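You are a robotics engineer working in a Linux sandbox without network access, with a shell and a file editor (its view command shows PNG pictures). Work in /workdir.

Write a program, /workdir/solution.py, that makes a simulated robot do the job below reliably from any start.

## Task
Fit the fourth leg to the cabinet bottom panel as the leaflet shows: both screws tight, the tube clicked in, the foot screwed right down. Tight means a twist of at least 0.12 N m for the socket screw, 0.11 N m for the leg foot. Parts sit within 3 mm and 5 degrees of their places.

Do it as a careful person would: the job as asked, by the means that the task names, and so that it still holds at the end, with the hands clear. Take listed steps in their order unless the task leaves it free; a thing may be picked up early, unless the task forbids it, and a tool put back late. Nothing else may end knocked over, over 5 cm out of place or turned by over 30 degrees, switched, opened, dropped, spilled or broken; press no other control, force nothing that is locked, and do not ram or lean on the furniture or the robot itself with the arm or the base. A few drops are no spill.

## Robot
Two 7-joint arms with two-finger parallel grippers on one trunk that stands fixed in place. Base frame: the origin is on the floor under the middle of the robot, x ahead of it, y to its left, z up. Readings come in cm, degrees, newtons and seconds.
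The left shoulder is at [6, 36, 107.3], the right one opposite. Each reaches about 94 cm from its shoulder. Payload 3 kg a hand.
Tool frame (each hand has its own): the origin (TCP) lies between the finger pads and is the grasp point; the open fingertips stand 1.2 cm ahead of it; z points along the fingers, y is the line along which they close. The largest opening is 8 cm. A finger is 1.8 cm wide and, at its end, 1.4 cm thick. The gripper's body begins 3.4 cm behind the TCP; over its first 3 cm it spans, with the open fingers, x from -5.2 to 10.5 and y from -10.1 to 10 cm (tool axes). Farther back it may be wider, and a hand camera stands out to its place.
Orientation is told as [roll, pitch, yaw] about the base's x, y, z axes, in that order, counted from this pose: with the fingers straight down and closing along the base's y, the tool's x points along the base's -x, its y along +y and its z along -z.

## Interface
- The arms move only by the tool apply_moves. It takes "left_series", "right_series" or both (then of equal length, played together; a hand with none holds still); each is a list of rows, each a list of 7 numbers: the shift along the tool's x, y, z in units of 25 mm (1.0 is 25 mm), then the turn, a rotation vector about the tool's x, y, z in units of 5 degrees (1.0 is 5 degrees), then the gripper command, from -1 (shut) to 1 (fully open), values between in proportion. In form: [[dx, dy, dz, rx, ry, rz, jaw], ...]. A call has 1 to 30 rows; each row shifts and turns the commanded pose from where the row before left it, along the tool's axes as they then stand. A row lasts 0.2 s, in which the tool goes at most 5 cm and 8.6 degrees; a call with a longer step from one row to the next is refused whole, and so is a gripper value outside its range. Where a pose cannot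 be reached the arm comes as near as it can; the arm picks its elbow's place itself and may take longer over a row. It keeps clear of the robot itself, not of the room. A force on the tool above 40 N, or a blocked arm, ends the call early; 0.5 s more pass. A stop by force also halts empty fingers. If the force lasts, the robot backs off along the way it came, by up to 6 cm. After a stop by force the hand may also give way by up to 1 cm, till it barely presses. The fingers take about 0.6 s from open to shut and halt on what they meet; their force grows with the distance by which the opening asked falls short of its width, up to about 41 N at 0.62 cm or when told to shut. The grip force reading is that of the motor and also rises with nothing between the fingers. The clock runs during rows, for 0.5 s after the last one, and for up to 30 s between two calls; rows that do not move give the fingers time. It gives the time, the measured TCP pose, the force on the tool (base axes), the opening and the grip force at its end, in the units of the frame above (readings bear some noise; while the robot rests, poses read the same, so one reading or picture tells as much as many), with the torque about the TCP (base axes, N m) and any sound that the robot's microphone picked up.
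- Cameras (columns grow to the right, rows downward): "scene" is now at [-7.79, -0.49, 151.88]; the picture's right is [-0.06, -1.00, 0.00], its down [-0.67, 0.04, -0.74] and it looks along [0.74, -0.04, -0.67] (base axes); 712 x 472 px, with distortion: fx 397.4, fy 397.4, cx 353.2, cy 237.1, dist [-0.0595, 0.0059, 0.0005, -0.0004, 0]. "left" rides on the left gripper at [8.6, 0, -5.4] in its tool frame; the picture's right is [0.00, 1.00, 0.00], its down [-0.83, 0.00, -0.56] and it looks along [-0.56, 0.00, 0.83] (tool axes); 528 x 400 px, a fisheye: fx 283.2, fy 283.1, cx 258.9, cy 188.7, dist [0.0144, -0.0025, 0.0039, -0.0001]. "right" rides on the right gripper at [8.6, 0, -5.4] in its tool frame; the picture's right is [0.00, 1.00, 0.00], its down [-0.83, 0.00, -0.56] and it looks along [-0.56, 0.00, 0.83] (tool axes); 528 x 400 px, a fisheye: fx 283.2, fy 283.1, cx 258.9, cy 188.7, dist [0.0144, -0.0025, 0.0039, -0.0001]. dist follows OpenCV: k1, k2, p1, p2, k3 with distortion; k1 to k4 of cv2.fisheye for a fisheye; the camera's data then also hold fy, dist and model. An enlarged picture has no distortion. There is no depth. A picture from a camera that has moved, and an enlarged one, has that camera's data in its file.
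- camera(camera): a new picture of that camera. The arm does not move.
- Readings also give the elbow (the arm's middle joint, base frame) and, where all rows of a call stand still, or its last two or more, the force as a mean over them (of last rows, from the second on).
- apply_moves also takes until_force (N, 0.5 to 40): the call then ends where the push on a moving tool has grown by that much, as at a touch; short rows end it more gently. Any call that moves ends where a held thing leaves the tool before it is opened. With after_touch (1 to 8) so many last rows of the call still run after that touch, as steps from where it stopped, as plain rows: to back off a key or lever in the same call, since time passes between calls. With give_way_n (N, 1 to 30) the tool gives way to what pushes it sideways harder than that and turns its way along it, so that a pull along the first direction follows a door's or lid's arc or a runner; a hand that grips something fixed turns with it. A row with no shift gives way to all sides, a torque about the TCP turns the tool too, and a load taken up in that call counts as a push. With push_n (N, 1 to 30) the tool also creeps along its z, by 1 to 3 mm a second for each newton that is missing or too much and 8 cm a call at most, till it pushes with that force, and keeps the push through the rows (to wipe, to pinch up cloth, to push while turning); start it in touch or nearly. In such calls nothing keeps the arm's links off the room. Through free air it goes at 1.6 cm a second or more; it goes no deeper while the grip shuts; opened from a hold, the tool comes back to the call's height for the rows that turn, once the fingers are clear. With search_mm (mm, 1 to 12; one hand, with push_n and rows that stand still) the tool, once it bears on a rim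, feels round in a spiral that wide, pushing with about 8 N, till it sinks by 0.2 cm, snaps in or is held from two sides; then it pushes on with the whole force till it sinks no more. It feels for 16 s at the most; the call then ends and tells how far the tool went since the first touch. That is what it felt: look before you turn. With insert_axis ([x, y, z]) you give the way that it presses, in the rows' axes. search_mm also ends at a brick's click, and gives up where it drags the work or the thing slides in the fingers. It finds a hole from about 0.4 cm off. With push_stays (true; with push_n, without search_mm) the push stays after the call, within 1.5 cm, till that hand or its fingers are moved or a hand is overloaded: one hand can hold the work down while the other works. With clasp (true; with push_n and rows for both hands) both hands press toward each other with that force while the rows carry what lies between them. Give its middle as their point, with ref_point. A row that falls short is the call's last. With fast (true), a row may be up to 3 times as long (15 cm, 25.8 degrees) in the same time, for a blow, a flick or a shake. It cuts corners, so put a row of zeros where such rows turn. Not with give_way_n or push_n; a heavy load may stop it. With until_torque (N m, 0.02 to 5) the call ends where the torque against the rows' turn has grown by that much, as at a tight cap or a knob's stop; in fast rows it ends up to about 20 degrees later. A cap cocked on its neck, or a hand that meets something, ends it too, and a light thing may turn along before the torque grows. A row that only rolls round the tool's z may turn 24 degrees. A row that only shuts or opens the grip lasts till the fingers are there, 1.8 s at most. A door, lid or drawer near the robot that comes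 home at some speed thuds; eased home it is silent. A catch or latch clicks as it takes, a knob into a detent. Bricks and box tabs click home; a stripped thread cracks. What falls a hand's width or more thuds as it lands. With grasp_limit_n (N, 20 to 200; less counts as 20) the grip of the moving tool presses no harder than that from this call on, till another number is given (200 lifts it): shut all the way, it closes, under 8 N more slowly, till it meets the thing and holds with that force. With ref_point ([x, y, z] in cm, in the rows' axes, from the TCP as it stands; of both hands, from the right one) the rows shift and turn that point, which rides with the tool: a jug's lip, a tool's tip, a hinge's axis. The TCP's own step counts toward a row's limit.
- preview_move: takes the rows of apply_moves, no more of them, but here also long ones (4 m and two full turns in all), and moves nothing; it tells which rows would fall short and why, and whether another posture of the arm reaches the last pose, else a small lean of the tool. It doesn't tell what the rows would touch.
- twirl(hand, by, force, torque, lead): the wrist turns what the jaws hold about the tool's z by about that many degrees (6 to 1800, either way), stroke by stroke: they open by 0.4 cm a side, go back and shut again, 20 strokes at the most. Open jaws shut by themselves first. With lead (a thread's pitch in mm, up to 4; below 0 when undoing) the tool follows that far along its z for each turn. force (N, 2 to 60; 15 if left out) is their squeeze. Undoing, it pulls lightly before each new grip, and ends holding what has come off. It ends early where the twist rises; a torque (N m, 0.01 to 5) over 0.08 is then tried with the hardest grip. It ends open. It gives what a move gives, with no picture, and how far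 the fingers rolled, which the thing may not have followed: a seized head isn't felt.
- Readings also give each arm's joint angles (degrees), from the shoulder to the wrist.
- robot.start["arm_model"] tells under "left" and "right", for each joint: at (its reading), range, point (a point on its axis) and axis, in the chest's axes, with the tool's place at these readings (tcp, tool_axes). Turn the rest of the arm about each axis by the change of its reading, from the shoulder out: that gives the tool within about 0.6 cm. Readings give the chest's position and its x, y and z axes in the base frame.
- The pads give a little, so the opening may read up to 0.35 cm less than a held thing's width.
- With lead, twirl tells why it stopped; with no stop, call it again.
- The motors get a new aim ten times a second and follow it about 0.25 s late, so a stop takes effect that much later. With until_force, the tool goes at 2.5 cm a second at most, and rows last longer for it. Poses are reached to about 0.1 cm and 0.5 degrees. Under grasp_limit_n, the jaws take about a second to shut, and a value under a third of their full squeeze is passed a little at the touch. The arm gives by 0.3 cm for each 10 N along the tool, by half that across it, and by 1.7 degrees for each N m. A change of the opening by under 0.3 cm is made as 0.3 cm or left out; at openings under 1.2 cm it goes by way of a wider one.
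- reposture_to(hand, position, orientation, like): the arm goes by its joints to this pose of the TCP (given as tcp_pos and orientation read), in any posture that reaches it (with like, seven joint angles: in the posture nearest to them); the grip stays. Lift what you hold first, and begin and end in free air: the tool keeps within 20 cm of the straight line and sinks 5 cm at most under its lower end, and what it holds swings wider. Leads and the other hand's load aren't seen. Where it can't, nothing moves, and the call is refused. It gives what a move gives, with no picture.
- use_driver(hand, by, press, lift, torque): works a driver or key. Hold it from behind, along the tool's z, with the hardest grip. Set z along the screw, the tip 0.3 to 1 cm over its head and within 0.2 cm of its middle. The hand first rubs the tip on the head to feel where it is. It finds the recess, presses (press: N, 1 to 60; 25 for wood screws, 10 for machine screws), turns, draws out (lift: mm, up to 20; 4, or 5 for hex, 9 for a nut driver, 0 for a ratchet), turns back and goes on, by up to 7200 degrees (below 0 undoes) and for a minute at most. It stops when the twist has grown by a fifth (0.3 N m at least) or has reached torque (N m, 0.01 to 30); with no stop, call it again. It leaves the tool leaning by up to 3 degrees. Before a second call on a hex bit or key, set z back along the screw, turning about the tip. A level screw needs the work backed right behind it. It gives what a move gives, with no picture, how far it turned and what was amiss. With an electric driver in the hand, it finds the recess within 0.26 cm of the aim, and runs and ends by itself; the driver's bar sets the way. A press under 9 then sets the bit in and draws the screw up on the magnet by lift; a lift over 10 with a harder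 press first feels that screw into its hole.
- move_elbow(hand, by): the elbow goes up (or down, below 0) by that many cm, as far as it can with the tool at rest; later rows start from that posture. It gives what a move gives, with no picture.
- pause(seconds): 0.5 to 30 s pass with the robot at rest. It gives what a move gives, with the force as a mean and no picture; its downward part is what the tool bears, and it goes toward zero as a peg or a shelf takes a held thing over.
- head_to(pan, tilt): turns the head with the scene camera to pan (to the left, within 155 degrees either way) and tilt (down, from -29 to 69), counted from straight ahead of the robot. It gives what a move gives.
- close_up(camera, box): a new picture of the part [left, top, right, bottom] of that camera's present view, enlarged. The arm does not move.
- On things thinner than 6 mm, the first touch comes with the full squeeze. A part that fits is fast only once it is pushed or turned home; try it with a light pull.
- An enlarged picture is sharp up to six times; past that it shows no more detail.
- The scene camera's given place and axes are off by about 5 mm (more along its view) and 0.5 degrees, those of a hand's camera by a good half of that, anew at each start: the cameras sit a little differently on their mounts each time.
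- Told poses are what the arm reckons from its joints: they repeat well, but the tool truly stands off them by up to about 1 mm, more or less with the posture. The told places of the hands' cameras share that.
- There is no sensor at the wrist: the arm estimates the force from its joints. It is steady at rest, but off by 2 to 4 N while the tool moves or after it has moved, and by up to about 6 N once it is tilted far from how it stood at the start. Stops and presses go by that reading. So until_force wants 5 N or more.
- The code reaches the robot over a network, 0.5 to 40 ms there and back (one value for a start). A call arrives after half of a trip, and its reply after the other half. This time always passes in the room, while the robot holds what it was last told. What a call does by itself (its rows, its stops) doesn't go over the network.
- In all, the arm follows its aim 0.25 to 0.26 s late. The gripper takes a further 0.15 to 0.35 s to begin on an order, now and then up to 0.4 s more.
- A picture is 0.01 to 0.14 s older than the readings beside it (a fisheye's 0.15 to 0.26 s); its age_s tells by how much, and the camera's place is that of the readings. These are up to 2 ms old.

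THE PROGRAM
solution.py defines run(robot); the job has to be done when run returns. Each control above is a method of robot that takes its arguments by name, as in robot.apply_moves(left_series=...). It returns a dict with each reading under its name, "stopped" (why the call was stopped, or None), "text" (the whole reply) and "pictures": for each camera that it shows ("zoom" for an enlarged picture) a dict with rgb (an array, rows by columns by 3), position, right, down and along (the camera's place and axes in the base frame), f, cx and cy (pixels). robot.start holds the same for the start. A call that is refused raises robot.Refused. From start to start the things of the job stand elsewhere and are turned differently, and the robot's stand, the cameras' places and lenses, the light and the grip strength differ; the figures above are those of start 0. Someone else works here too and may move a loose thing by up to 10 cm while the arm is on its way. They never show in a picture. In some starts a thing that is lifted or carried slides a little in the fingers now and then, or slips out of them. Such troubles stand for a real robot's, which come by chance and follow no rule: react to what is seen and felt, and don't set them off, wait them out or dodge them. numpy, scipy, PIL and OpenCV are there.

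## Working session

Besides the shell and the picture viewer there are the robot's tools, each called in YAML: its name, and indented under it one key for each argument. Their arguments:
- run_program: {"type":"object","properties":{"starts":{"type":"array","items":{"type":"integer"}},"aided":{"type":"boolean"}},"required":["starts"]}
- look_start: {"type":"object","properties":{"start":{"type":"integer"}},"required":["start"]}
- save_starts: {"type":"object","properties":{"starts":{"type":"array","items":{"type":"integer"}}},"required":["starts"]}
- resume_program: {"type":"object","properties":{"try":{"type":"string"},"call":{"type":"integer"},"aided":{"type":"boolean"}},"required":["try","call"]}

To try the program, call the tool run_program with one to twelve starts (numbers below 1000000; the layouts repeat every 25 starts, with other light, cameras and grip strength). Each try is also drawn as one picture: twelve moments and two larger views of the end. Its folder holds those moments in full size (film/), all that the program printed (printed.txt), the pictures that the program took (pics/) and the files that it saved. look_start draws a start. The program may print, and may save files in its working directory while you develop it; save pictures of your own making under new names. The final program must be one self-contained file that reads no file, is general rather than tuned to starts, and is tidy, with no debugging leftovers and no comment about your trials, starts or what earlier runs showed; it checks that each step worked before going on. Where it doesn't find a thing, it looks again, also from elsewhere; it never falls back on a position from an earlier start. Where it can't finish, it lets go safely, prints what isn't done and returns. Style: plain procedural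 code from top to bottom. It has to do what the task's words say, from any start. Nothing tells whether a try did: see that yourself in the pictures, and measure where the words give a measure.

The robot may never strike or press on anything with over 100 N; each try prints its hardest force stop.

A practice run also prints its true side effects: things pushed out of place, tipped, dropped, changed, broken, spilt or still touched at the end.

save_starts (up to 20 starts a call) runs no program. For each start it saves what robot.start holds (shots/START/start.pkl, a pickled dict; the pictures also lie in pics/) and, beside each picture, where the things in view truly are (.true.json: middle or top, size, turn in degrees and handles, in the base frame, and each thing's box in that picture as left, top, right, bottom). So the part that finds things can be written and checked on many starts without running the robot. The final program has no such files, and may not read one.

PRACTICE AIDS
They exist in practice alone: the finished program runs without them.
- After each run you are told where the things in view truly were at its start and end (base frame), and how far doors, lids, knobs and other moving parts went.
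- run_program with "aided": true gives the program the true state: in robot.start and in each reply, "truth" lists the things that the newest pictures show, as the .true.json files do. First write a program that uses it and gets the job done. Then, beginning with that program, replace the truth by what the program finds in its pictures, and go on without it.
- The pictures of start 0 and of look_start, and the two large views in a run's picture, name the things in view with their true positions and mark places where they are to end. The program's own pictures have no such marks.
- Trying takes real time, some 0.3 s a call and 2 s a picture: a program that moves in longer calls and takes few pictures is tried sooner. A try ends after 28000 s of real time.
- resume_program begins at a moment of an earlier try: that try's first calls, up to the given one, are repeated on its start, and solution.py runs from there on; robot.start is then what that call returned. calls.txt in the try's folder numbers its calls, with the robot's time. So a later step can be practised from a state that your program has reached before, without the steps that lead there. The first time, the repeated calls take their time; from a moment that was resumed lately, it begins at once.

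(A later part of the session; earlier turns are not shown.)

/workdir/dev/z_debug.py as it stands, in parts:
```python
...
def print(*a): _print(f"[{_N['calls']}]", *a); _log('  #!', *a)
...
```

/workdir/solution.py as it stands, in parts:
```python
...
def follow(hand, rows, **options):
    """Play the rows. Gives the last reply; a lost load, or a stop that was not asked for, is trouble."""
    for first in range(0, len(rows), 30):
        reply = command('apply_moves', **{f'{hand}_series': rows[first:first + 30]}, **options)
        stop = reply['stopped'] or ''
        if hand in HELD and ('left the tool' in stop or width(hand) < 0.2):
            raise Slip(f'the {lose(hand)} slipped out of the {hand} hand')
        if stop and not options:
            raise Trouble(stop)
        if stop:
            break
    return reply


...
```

run_program:
  starts: [1048,1049,1050,1051,1052,1053,1054,1055,1056,1057]

```text
start 1048: the program ran to its end; ended at 658 s after 402 calls; force stops 0; side effects: none; picture: runs/082_start1048/film.png
truly, at the start (base frame, cm): cabinet bottom panel middle [82.0, 18.2, 80.1], turned -85.0 degrees; leg socket middle [69.0, -16.0, 77.8], turned -90.0 degrees; socket screw middle [76.8, -7.4, 77.2], turned 107.0 degrees; socket screw middle [78.3, -12.2, 77.2], turned 107.0 degrees; leg tube middle [78.8, -24.5, 75.7], turned -146.0 degrees; leg foot middle [60.7, -30.3, 76.0], turned -143.0 degrees; cross screwdriver middle [60.1, 28.7, 75.5], turned -95.0 degrees; leg parts block middle [69.0, -22.0, 75.5], turned -90.0 degrees; electric cross screwdriver middle [89.4, -19.0, 89.9], turned -90.0 degrees; way bar (green end pushed in: it drives in; red: o middle [88.9, -19.0, 84.8], slid to 0.5 (shut -0.5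, open 0.5); screw block middle [77.5, -9.8, 75.5], turned -73.0 degrees; electric cross screwdriver shaft middle [89.5, -19.0, 79.5], turned to 0.0 degrees (shut 0.0, open 360.0); tool block middle [89.5, -19.0, 77.5], turned -90.0 degrees
truly, at the end (base frame, cm): cabinet bottom panel middle [81.9, 18.2, 80.1], turned -86.0 degrees; leg socket middle [73.9, 5.5, 76.7], turned -86.0 degrees; socket screw middle [74.1, 2.2, 75.7], turned -177.0 degrees; socket screw middle [73.6, 8.8, 75.7], turned 178.0 degrees; leg tube middle [73.9, 5.5, 80.2], turned -86.0 degrees; leg foot middle [73.9, 5.5, 84.2], turned -134.0 degrees; cross screwdriver middle [60.1, 28.7, 75.5], turned -95.0 degrees
truly, parts that move: way bar (green end pushed in: it drives in; red: o slides from -5 (shut) to 5 (open) mm: 5 at the start, 5 to 5 on the way, 5 at the end; electric cross screwdriver shaft turns from 0 (shut) to 360 (open) degrees: 0 at the start, -5454.1 to 0 on the way, -5454.1 at the end
The leg is fitted.

start 1049: the program ran to its end; ended at 721 s after 453 calls; force stops 0; side effects: none; picture: runs/082_start1049/film.png
truly, at the start (base frame, cm): cabinet bottom panel middle [83.5, 20.2, 80.1], turned -80.0 degrees; leg socket middle [64.4, -14.2, 77.8], turned -76.0 degrees; socket screw middle [76.8, -5.5, 77.2], turned 79.0 degrees; socket screw middle [75.9, -10.4, 77.2], turned 79.0 degrees; leg tube middle [88.8, -33.0, 75.7], turned -37.0 degrees; leg foot middle [65.2, -34.4, 76.0], turned -151.0 degrees; cross screwdriver middle [59.4, 29.7, 75.5], turned -94.0 degrees
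truly, at the end (base frame, cm): cabinet bottom panel middle [83.5, 19.9, 80.1], turned -80.0 degrees; leg socket middle [76.7, 6.6, 76.7], turned -80.0 degrees; socket screw middle [77.2, 3.3, 75.7], turned 176.0 degrees; socket screw middle [76.1, 9.8, 75.7], turned 159.0 degrees; leg tube middle [76.7, 6.6, 80.2], turned 174.0 degrees; leg foot middle [76.7, 6.6, 84.2], turned -153.0 degrees; cross screwdriver middle [59.4, 29.7, 75.5], turned -94.0 degrees
truly, parts that move: way bar (green end pushed in: it drives in; red: o slides from -5 (shut) to 5 (open) mm: 5 at the start, 5 to 5 on the way, 5 at the end; electric cross screwdriver shaft turns from 0 (shut) to 360 (open) degrees: 0 at the start, -5566.8 to 0 on the way, -5566.8 at the end
Trouble: the tube slipped out of the right hand
The leg is fitted.

start 1050: the program ran to its end; ended at 680 s after 428 calls; force stops 0; side effects: none; picture: runs/082_start1050/film.png
truly, at the start (base frame, cm): cabinet bottom panel middle [84.4, 20.9, 80.1], turned -82.0 degrees; leg socket middle [64.5, -19.5, 77.8], turned -91.0 degrees; socket screw middle [73.1, -15.9, 77.2], turned 121.0 degrees; socket screw middle [75.7, -20.2, 77.2], turned 121.0 degrees; leg tube middle [88.7, -39.9, 75.7], turned 27.0 degrees; leg foot middle [64.4, -39.0, 75.9], turned -167.0 degrees; cross screwdriver middle [63.6, 10.7, 75.5], turned -87.0 degrees; leg parts block middle [64.5, -25.5, 75.5], turned -91.0 degrees; electric cross screwdriver middle [89.4, -24.0, 89.9], turned -90.0 degrees; screw block middle [74.4, -18.1, 75.5], turned -59.0 degrees; way bar (green end pushed in: it drives in; red: o middle [88.9, -24.0, 84.8], slid to 0.5 (shut -0.5, open 0.5); electric cross screwdriver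 shaft middle [89.5, -24.0, 79.5], turned to 0.0 degrees (shut 0.0, open 360.0)
truly, at the end (base frame, cm): cabinet bottom panel middle [84.5, 21.0, 80.1], turned -81.0 degrees; leg socket middle [77.3, 7.8, 76.7], turned -81.0 degrees; socket screw middle [77.9, 4.5, 75.7], turned 157.0 degrees; socket screw middle [76.9, 11.1, 75.7], turned 158.0 degrees; leg tube middle [77.3, 7.8, 80.2], turned -71.0 degrees; leg foot middle [77.3, 7.8, 84.2], turned -102.0 degrees
truly, parts that move: way bar (green end pushed in: it drives in; red: o slides from -5 (shut) to 5 (open) mm: 5 at the start, 5 to 5 on the way, 5 at the end; electric cross screwdriver shaft turns from 0 (shut) to 360 (open) degrees: 0 at the start, -4987.1 to 0 on the way, -4987.1 at the end
The leg is fitted.

start 1051: the program ran to its end; ended at 1258 s after 852 calls; force stops 0; side effects: none; picture: runs/082_start1051/film.png
truly, at the start (base frame, cm): cabinet bottom panel middle [80.4, 17.1, 80.1], turned -91.0 degrees; leg socket middle [66.2, -14.6, 77.8], turned -95.0 degrees; socket screw middle [78.2, -16.0, 77.2], turned 65.0 degrees; socket screw middle [76.2, -20.5, 77.2], turned 65.0 degrees; leg tube middle [90.0, -36.8, 75.7], turned 115.0 degrees; leg foot middle [75.0, -36.9, 76.0], turned -101.0 degrees; cross screwdriver middle [59.4, 25.7, 75.5], turned -85.0 degrees; leg parts block middle [65.7, -20.6, 75.5], turned -95.0 degrees; electric cross screwdriver middle [89.4, -19.0, 89.9], turned -90.0 degrees; screw block middle [77.2, -18.2, 75.5], turned -115.0 degrees; way bar (green end pushed in: it drives in; red: o middle [88.9, -19.0, 84.8], slid to 0.5 (shut -0.5, open 0.5)
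truly, at the end (base frame, cm): cabinet bottom panel middle [80.4, 17.2, 80.1], turned -91.0 degrees; leg socket middle [71.2, 5.5, 76.7], turned -91.0 degrees; socket screw middle [71.2, 8.8, 75.7], turned -32.0 degrees; socket screw middle [71.1, 2.2, 75.7], turned 128.0 degrees; leg tube middle [71.2, 5.5, 80.2], turned 101.0 degrees; leg foot middle [71.2, 5.5, 84.2], turned 158.0 degrees; cross screwdriver middle [59.4, 25.7, 75.5], turned -85.0 degrees
truly, parts that move: way bar (green end pushed in: it drives in; red: o slides from -5 (shut) to 5 (open) mm: 5 at the start, 5 to 5 on the way, 5 at the end; electric cross screwdriver shaft turns from 0 (shut) to 360 (open) degrees: 0 at the start, -5354.3 to 0 on the way, -5354.3 at the end
Trouble: the screw slipped out of the left hand
Trouble: the screw slipped out of the left hand
Trouble: the screw slipped out of the left hand
Trouble: the screw slipped out of the left hand
Trouble: the driver slipped out of the right hand
Trouble: no hand can move the driver
Trouble: no hand can move the driver
Trouble: no hand can move the driver
Trouble: no hand can move the driver
Trouble: the tube slipped out of the right hand
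Trouble: the tube did not click in
Not done: put the driver back

start 1052: the program ran to its end; ended at 891 s after 568 calls; force stops 0; side effects: none; picture: runs/082_start1052/film.png
truly, at the start (base frame, cm): cabinet bottom panel middle [84.5, 25.4, 80.1], turned 92.0 degrees; leg socket middle [70.3, -22.9, 77.8], turned -91.0 degrees; socket screw middle [70.2, -6.0, 77.2], turned 75.0 degrees; socket screw middle [68.9, -10.8, 77.2], turned 75.0 degrees; leg tube middle [79.9, -19.9, 75.7], turned -36.0 degrees; leg foot middle [61.9, -32.6, 76.0], turned -15.0 degrees; leg parts block middle [70.2, -28.9, 75.5], turned -91.0 degrees; electric cross screwdriver middle [89.4, -24.0, 89.9], turned -90.0 degrees; screw block middle [69.5, -8.4, 75.5], turned -105.0 degrees; way bar (green end pushed in: it drives in; red: o middle [88.9, -24.0, 84.8], slid to 0.5 (shut -0.5, open 0.5); cross screwdriver middle [63.5, 11.4, 75.5], turned -99.0 degrees; electric cross screwdriver shaft middle [89.5, -24.0, 79.5], turned to 0.0 degrees (shut 0.0, open 360.0); tool block middle [89.5, -24.0, 77.5], turned -90.0 degrees
truly, at the end (base frame, cm): cabinet bottom panel middle [84.2, 25.4, 80.1], turned 91.0 degrees; leg socket middle [93.0, 37.5, 76.7], turned -88.0 degrees; socket screw middle [92.9, 40.9, 75.7], turned 163.0 degrees; socket screw middle [93.0, 34.3, 75.7], turned 144.0 degrees; leg tube middle [93.0, 37.5, 80.2], turned -88.0 degrees; leg foot middle [93.0, 37.5, 84.2], turned -23.0 degrees
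truly, parts that move: way bar (green end pushed in: it drives in; red: o slides from -5 (shut) to 5 (open) mm: 5 at the start, 5 to 5 on the way, 5 at the end; electric cross screwdriver shaft turns from 0 (shut) to 360 (open) degrees: 0 at the start, -4891.3 to 0 on the way, -4891.3 at the end
Trouble: the socket slipped out of the left hand
Trouble: the socket slipped out of the left hand
Trouble: the socket is not where it was
Trouble: the socket slipped out of the left hand
Trouble: the screw block is not where it was
Trouble: the foot slipped out of the right hand
Trouble: the foot slipped out of the right hand
Trouble: the panel is not where it was
The leg is fitted.

start 1053: the program ran to its end; ended at 684 s after 434 calls; force stops 0; side effects: none; picture: runs/082_start1053/film.png
truly, at the start (base frame, cm): cabinet bottom panel middle [84.2, 28.2, 80.1], turned -79.0 degrees; leg socket middle [68.2, -6.1, 77.8], turned -88.0 degrees; socket screw middle [77.8, -2.6, 77.2], turned 81.0 degrees; leg tube middle [76.7, -30.9, 75.7], turned 144.0 degrees; leg foot middle [59.1, -22.8, 76.0], turned -114.0 degrees; cross screwdriver middle [61.1, 25.5, 75.5], turned -99.0 degrees; leg parts block middle [68.4, -12.1, 75.5], turned -88.0 degrees; electric cross screwdriver middle [89.4, -14.0, 89.9], turned -90.0 degrees; screw block middle [78.2, -0.1, 75.5], turned -99.0 degrees; way bar (green end pushed in: it drives in; red: o middle [88.9, -14.0, 84.8], slid to 0.5 (shut -0.5, open 0.5)
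truly, at the end (base frame, cm): cabinet bottom panel middle [84.3, 28.1, 80.1], turned -79.0 degrees; leg socket middle [77.7, 14.7, 76.7], turned -79.0 degrees; socket screw middle [77.1, 17.9, 75.7], turned 160.0 degrees; leg tube middle [77.7, 14.7, 80.2], turned -130.0 degrees; leg foot middle [77.7, 14.7, 84.2], turned -137.0 degrees
truly, parts that move: way bar (green end pushed in: it drives in; red: o slides from -5 (shut) to 5 (open) mm: 5 at the start, 5 to 5 on the way, 5 at the end; electric cross screwdriver shaft turns from 0 (shut) to 360 (open) degrees: 0 at the start, -4980.8 to 0 on the way, -4980.8 at the end
Trouble: the socket slipped out of the left hand
Trouble: the socket slipped out of the left hand
The leg is fitted.

start 1054: the program ran to its end; ended at 697 s after 411 calls; force stops 0; side effects: none; picture: runs/082_start1054/film.png
truly, at the start (base frame, cm): cabinet bottom panel middle [84.6, 28.5, 80.1], turned -83.0 degrees; leg socket middle [68.3, -10.3, 77.8], turned -89.0 degrees; socket screw middle [77.4, -0.2, 77.2], turned 87.0 degrees; socket screw middle [77.2, -5.2, 77.2], turned 87.0 degrees; leg tube middle [85.7, -25.8, 75.7], turned -127.0 degrees; leg foot middle [59.5, -24.4, 76.0], turned -19.0 degrees; electric cross screwdriver middle [89.4, -14.0, 89.9], turned -90.0 degrees; leg parts block middle [68.4, -16.3, 75.5], turned -89.0 degrees; cross screwdriver middle [62.1, 17.7, 75.5], turned -84.0 degrees; way bar (green end pushed in: it drives in; red: o middle [88.9, -14.0, 84.8], slid to 0.5 (shut -0.5, open 0.5); screw block middle [77.3, -2.7, 75.5], turned -93.0 degrees; tool block middle [89.5, -14.0, 77.5], turned -90.0 degrees
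truly, at the end (base frame, cm): cabinet bottom panel middle [84.6, 28.5, 80.1], turned -83.0 degrees; leg socket middle [77.2, 15.5, 76.7], turned -83.0 degrees; leg tube middle [77.2, 15.5, 80.2], turned -143.0 degrees; leg foot middle [77.2, 15.5, 84.2], turned -31.0 degrees
truly, parts that move: way bar (green end pushed in: it drives in; red: o slides from -5 (shut) to 5 (open) mm: 5 at the start, 5 to 5 on the way, 5 at the end; electric cross screwdriver shaft turns from 0 (shut) to 360 (open) degrees: 0 at the start, -5113.1 to 0 on the way, -5113.1 at the end
The leg is fitted.

start 1055: the program ran to its end; ended at 675 s after 421 calls; force stops 0; side effects: none; picture: runs/082_start1055/film.png
truly, at the start (base frame, cm): cabinet bottom panel middle [83.3, 30.8, 80.1], turned -93.0 degrees; leg socket middle [68.1, -5.9, 77.8], turned -98.0 degrees; socket screw middle [76.9, -4.9, 77.2], turned 116.0 degrees; socket screw middle [79.0, -9.4, 77.2], turned 116.0 degrees; leg tube middle [80.1, -23.0, 75.7], turned 156.0 degrees; leg foot middle [67.6, -26.8, 76.0], turned 48.0 degrees; cross screwdriver middle [62.7, 31.5, 75.5], turned -95.0 degrees
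truly, at the end (base frame, cm): cabinet bottom panel middle [83.2, 30.9, 80.1], turned -93.0 degrees; leg socket middle [73.7, 19.3, 76.7], turned -93.0 degrees; socket screw middle [73.5, 16.0, 75.7], turned -165.0 degrees; socket screw middle [73.8, 22.6, 75.7], turned 74.0 degrees; leg tube middle [73.7, 19.3, 80.2], turned -78.0 degrees; leg foot middle [73.7, 19.3, 84.2], turned 77.0 degrees; cross screwdriver middle [62.7, 31.5, 75.5], turned -95.0 degrees
truly, parts that move: way bar (green end pushed in: it drives in; red: o slides from -5 (shut) to 5 (open) mm: 5 at the start, 5 to 5 on the way, 5 at the end; electric cross screwdriver shaft turns from 0 (shut) to 360 (open) degrees: 0 at the start, -4748.2 to 0 on the way, -4748.2 at the end
Trouble: the foot slipped out of the right hand
The leg is fitted.

start 1056: the program ran to its end; ended at 649 s after 383 calls; force stops 0; side effects: none; picture: runs/082_start1056/film.png
truly, at the start (base frame, cm): cabinet bottom panel middle [82.6, 27.8, 80.1], turned -93.0 degrees; leg socket middle [67.7, -5.8, 77.8], turned -86.0 degrees; socket screw middle [78.1, 0.7, 77.2], turned 78.0 degrees; socket screw middle [77.1, -4.2, 77.2], turned 78.0 degrees; leg tube middle [81.3, -19.5, 75.7], turned -110.0 degrees; leg foot middle [60.0, -18.1, 76.0], turned -94.0 degrees; leg parts block middle [68.1, -11.8, 75.5], turned -86.0 degrees; cross screwdriver middle [60.8, 42.8, 75.5], turned -101.0 degrees; electric cross screwdriver middle [89.4, -9.0, 89.9], turned -90.0 degrees; way bar (green end pushed in: it drives in; red: o middle [88.9, -9.0, 84.8], slid to 0.5 (shut -0.5, open 0.5); screw block middle [77.6, -1.7, 75.5], turned -102.0 degrees; electric cross screwdriver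 shaft middle [89.5, -9.0, 79.5], turned to 0.0 degrees (shut 0.0, open 360.0); tool block middle [89.5, -9.0, 77.5], turned -90.0 degrees
truly, at the end (base frame, cm): cabinet bottom panel middle [82.7, 27.9, 80.1], turned -93.0 degrees; leg socket middle [73.2, 16.3, 76.7], turned -92.0 degrees; socket screw middle [73.3, 19.6, 75.7], turned 147.0 degrees; leg tube middle [73.2, 16.3, 80.2], turned -93.0 degrees; leg foot middle [73.2, 16.3, 84.2], turned -86.0 degrees; cross screwdriver middle [60.8, 42.8, 75.5], turned -101.0 degrees
truly, parts that move: way bar (green end pushed in: it drives in; red: o slides from -5 (shut) to 5 (open) mm: 5 at the start, 5 to 5 on the way, 5 at the end; electric cross screwdriver shaft turns from 0 (shut) to 360 (open) degrees: 0 at the start, -5224.8 to 0 on the way, -5224.8 at the end
Trouble: the screw block slipped out of the left hand
The leg is fitted.

start 1057: the program ran to its end; ended at 903 s after 586 calls; force stops 0; side effects: none; picture: runs/082_start1057/film.png
truly, at the start (base frame, cm): cabinet bottom panel middle [83.2, 34.4, 80.1], turned -94.0 degrees; leg socket middle [64.3, 2.2, 77.8], turned -75.0 degrees; socket screw middle [80.8, 6.7, 77.2], turned 66.0 degrees; socket screw middle [78.8, 2.1, 77.2], turned 66.0 degrees; leg tube middle [80.6, -8.1, 75.7], turned -63.0 degrees; leg foot middle [65.7, -18.0, 75.8], turned 180.0 degrees; cross screwdriver middle [62.2, 43.6, 75.5], turned -81.0 degrees
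truly, at the end (base frame, cm): cabinet bottom panel middle [83.3, 34.4, 80.1], turned -94.0 degrees; leg socket middle [73.5, 23.0, 76.7], turned -94.0 degrees; socket screw middle [73.3, 19.7, 75.7], turned 74.0 degrees; socket screw middle [73.7, 26.3, 75.7], turned 154.0 degrees; leg tube middle [73.5, 23.0, 80.2], turned -50.0 degrees; leg foot middle [73.5, 23.0, 84.2], turned -139.0 degrees; cross screwdriver middle [62.2, 43.6, 75.5], turned -81.0 degrees
truly, parts that move: way bar (green end pushed in: it drives in; red: o slides from -5 (shut) to 5 (open) mm: 5 at the start, 5 to 5 on the way, 5 at the end; electric cross screwdriver shaft turns from 0 (shut) to 360 (open) degrees: 0 at the start, -4870.7 to 0 on the way, -4870.7 at the end
Trouble: the screw block slipped out of the left hand
Trouble: stopped in row 1 (left hand): the held thing left the tool; the commanded pose is now the measured one
Trouble: the tube slipped out of the right hand
The leg is fitted.
```

```bash
cd /workdir && cmp solution.py dev/final_082.py && python3 - <<'E'
from PIL import Image, ImageDraw
import glob,os
S=Image.new('RGB',(1680,1280))
for k,s in enumerate(range(1048,1058)):
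    f=sorted(glob.glob(f'runs/082_start{s}/film/*.png'))[-1]
    i=Image.open(f); W,H=i.size
    c=i.crop((int(W*.2),int(H*.18),int(W*.82),int(H*.72))).resize((560,320),Image.LANCZOS)
    ImageDraw.Draw(c).text((5,5),str(s),fill=(255,255,0))
    S.paste(c,((k%3)*560,(k//3)*320))
S.save('my/a.png')
print([os.path.basename(f)[:3] for f in sorted(glob.glob('runs/082_start1051/pics/*_zoom.png'))])
E
awk '$1+0>=430 && $1+0<=680' runs/082_start1051/calls.txt | grep -v "preview\|pause" | tr '\n' ';' | sed 's/apply_moves/m/g; s/ s / /g'
```

```text
['008', '013', '017', '022', '027', '031', '036', '040', '053', '058', '074', '097', '110', '114', '121', '126', '130', '134', '147', '151', '186', '190', '194', '199', '203', '208', '225', '229', '234', '238', '242', '246', '261', '265', '278', '290', '296', '300', '305', '309', '313', '317', '330', '334', '348', '360', '364', '370', '374', '379', '383', '387', '391', '403', '407', '421', '432', '436', '479', '485', '501', '505', '535', '539', '546', '557', '564', '579', '599', '603', '607', '611', '615', '619', '624', '628', '632', '636', '640', '644', '648', '650', '655', '673', '687', '691', '693', '698', '702', '719', '744', '748', '774', '799', '803', '817', '821', '825', '843', '853', '857']
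430 466.0 m;431 467.1 m;432 468.2 m;434 469.0 m;436 470.0 close_up;438 476.2 m;440 479.5 m;442 480.6 close_up;444 483.5 m;445 484.6 m;446 486.3 m;447 487.9 m;448 489.2 m;450 492.1 m;451 494.1 m;452 495.0 m;453 496.3 m;455 497.9 m;457 498.9 close_up;459 502.2 m;461 503.2 close_up;463 504.9 m;464 505.8 m;465 507.7 m;466 509.5 m;467 511.4 m;469 514.1 m;470 514.8 m;471 515.5 m;473 518.8 m;474 519.6 m;475 520.3 m;476 522.6 m;477 524.5 m;478 525.6 m;479 526.9 m;481 531.3 m;482 536.0 reposture_to;484 537.5 m;485 541.0 m;486 543.2 m;487 544.9 m;489 546.0 close_up;491 548.4 m;493 549.4 close_up;495 551.1 m;496 554.7 m;497 556.6 m;498 557.5 m;500 558.6 close_up;502 560.2 m;503 561.7 m;504 562.4 m;505 583.4 use_driver;506 585.0 m;508 586.1 m;510 587.1 close_up;512 588.9 m;513 592.3 m;514 594.1 m;515 595.0 m;517 596.1 close_up;519 598.2 m;520 599.1 m;521 599.8 m;522 600.6 m;523 624.6 use_driver;524 626.2 m;526 628.4 m;527 631.9 m;528 633.7 m;529 634.6 m;531 635.6 close_up;533 637.1 m;534 637.9 m;535 641.6 reposture_to;537 644.1 m;538 645.0 m;539 647.3 m;540 649.3 m;541 650.4 m;542 651.8 m;544 654.9 m;546 656.9 m;548 661.4 m;549 666.9 reposture_to;550 666.9 close_up;552 671.3 m;554 672.3 close_up;556 675.8 m;558 676.8 close_up;559 679.0 m;561 683.5 m;562 683.5 close_up;564 688.3 m;566 689.3 close_up;568 693.6 m;570 694.6 close_up;571 696.6 m;573 700.6 m;574 700.6 close_up;576 704.7 m;578 705.7 close_up;580 709.1 m;582 710.1 close_up;583 712.2 m;585 716.1 m;586 716.1 close_up;588 720.2 m;590 721.2 close_up;592 724.3 m;594 725.4 close_up;596 727.9 m;598 728.9 close_up;600 730.1 close_up;602 759.7 m;604 760.7 close_up;606 763.4 m;607 765.2 m;608 766.0 m;609 766.7 m;610 768.6 m;611 769.7 m;612 771.4 m;614 778.1 m;615 779.2 m;616 781.2 m;617 782.3 m;618 783.5 m;620 789.6 m;622 790.6 close_up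;624 791.7 m;625 792.8 m;626 794.7 m;627 795.8 m;628 797.0 m;630 799.3 m;631 801.1 m;633 804.6 m;634 807.2 reposture_to;635 807.2 close_up;637 812.6 m;639 813.6 close_up;641 815.5 close_up;643 847.6 m;645 848.6 close_up;647 854.7 m;649 855.7 close_up;651 862.2 m;652 863.3 m;653 864.0 m;654 864.7 m;655 866.6 m;656 868.3 m;657 869.4 m;659 871.8 m;660 873.8 m;661 874.9 m;662 876.2 m;664 877.5 m;666 878.5 close_up;668 880.0 m;669 881.1 m;670 881.9 m;671 882.6 m;672 884.5 m;673 886.1 m;674 887.2 m;676 891.2 m;677 891.9 m;679 897.6 m;680 898.4 m;
```

View /workdir/my/a.png

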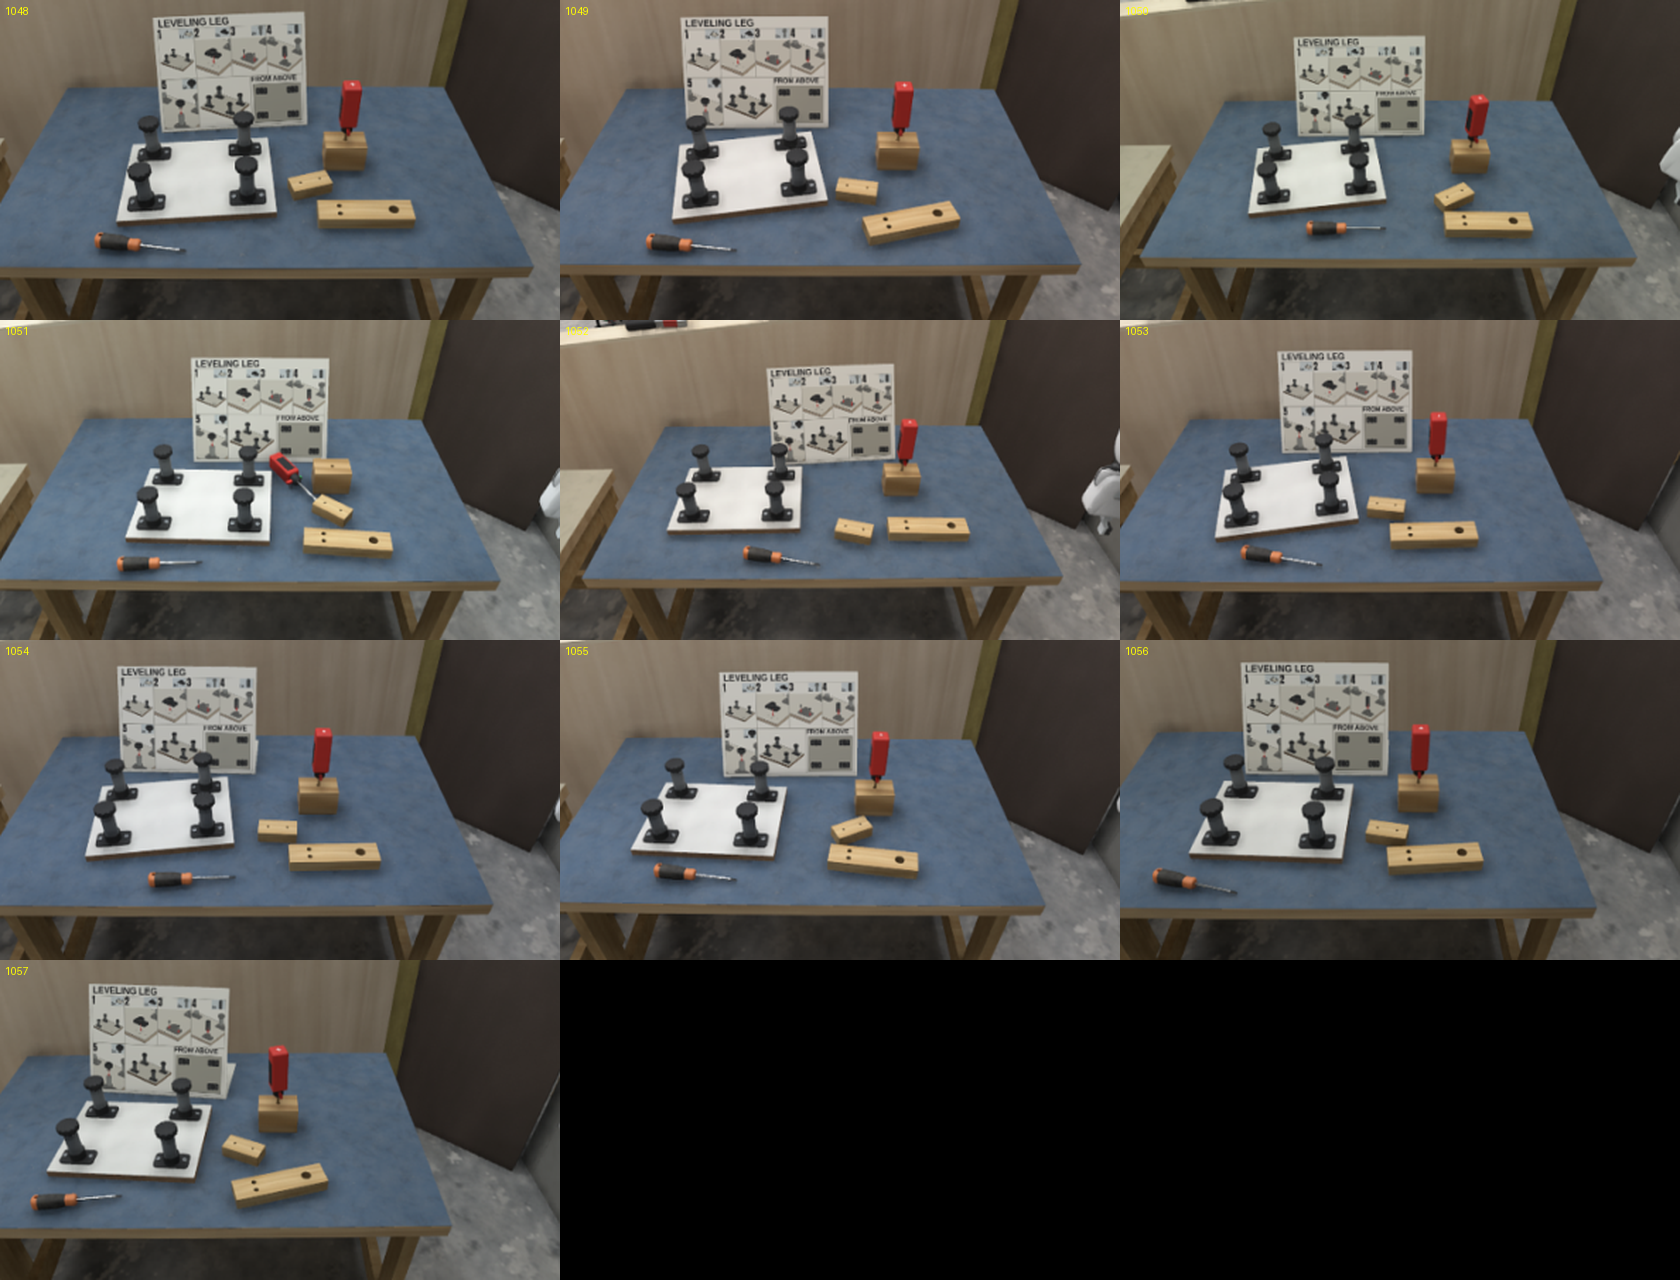

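View /workdir/runs/082_start1051/film.png

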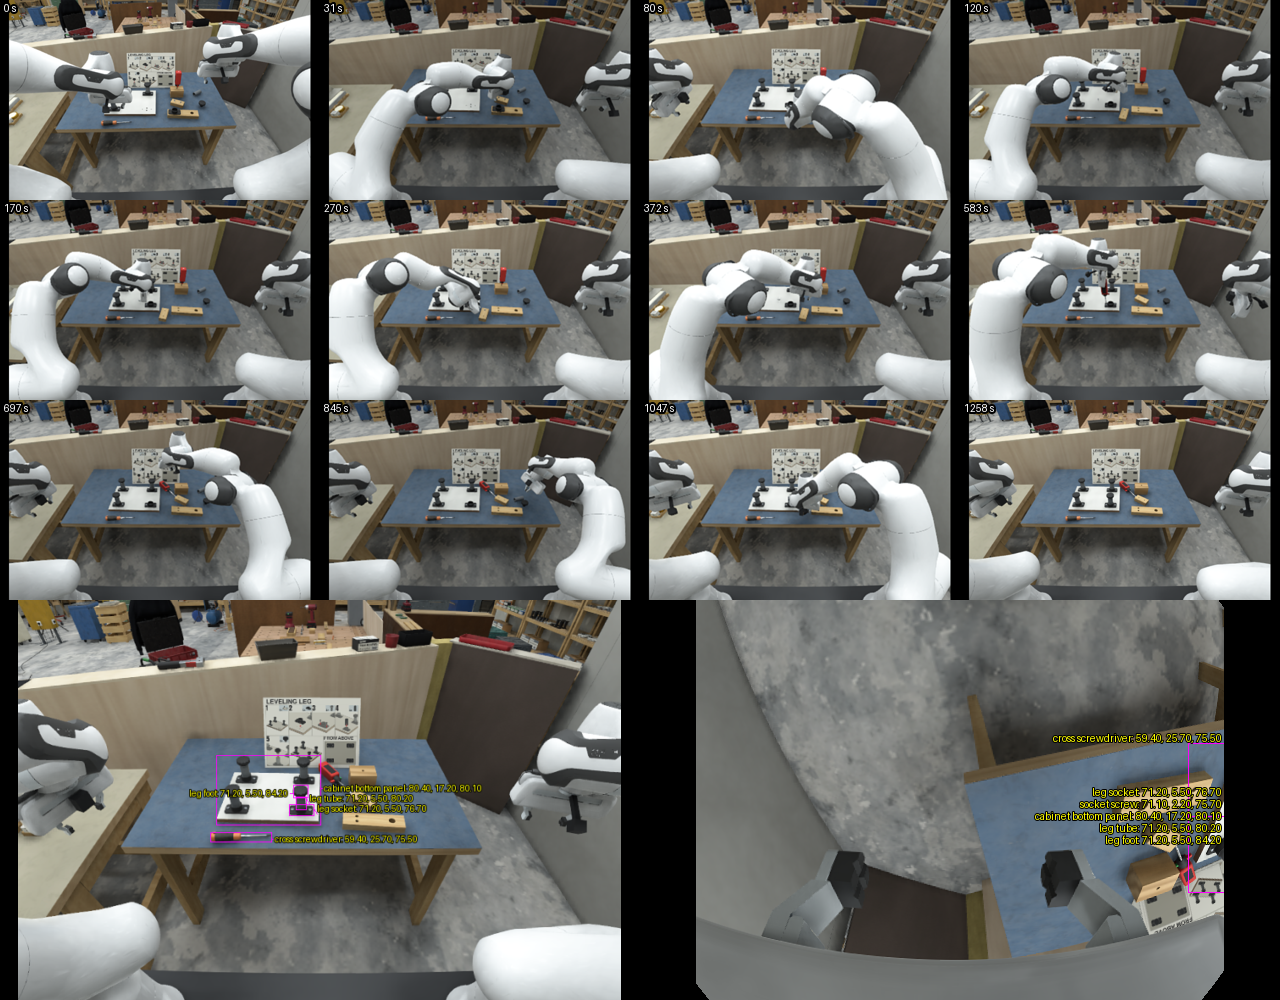

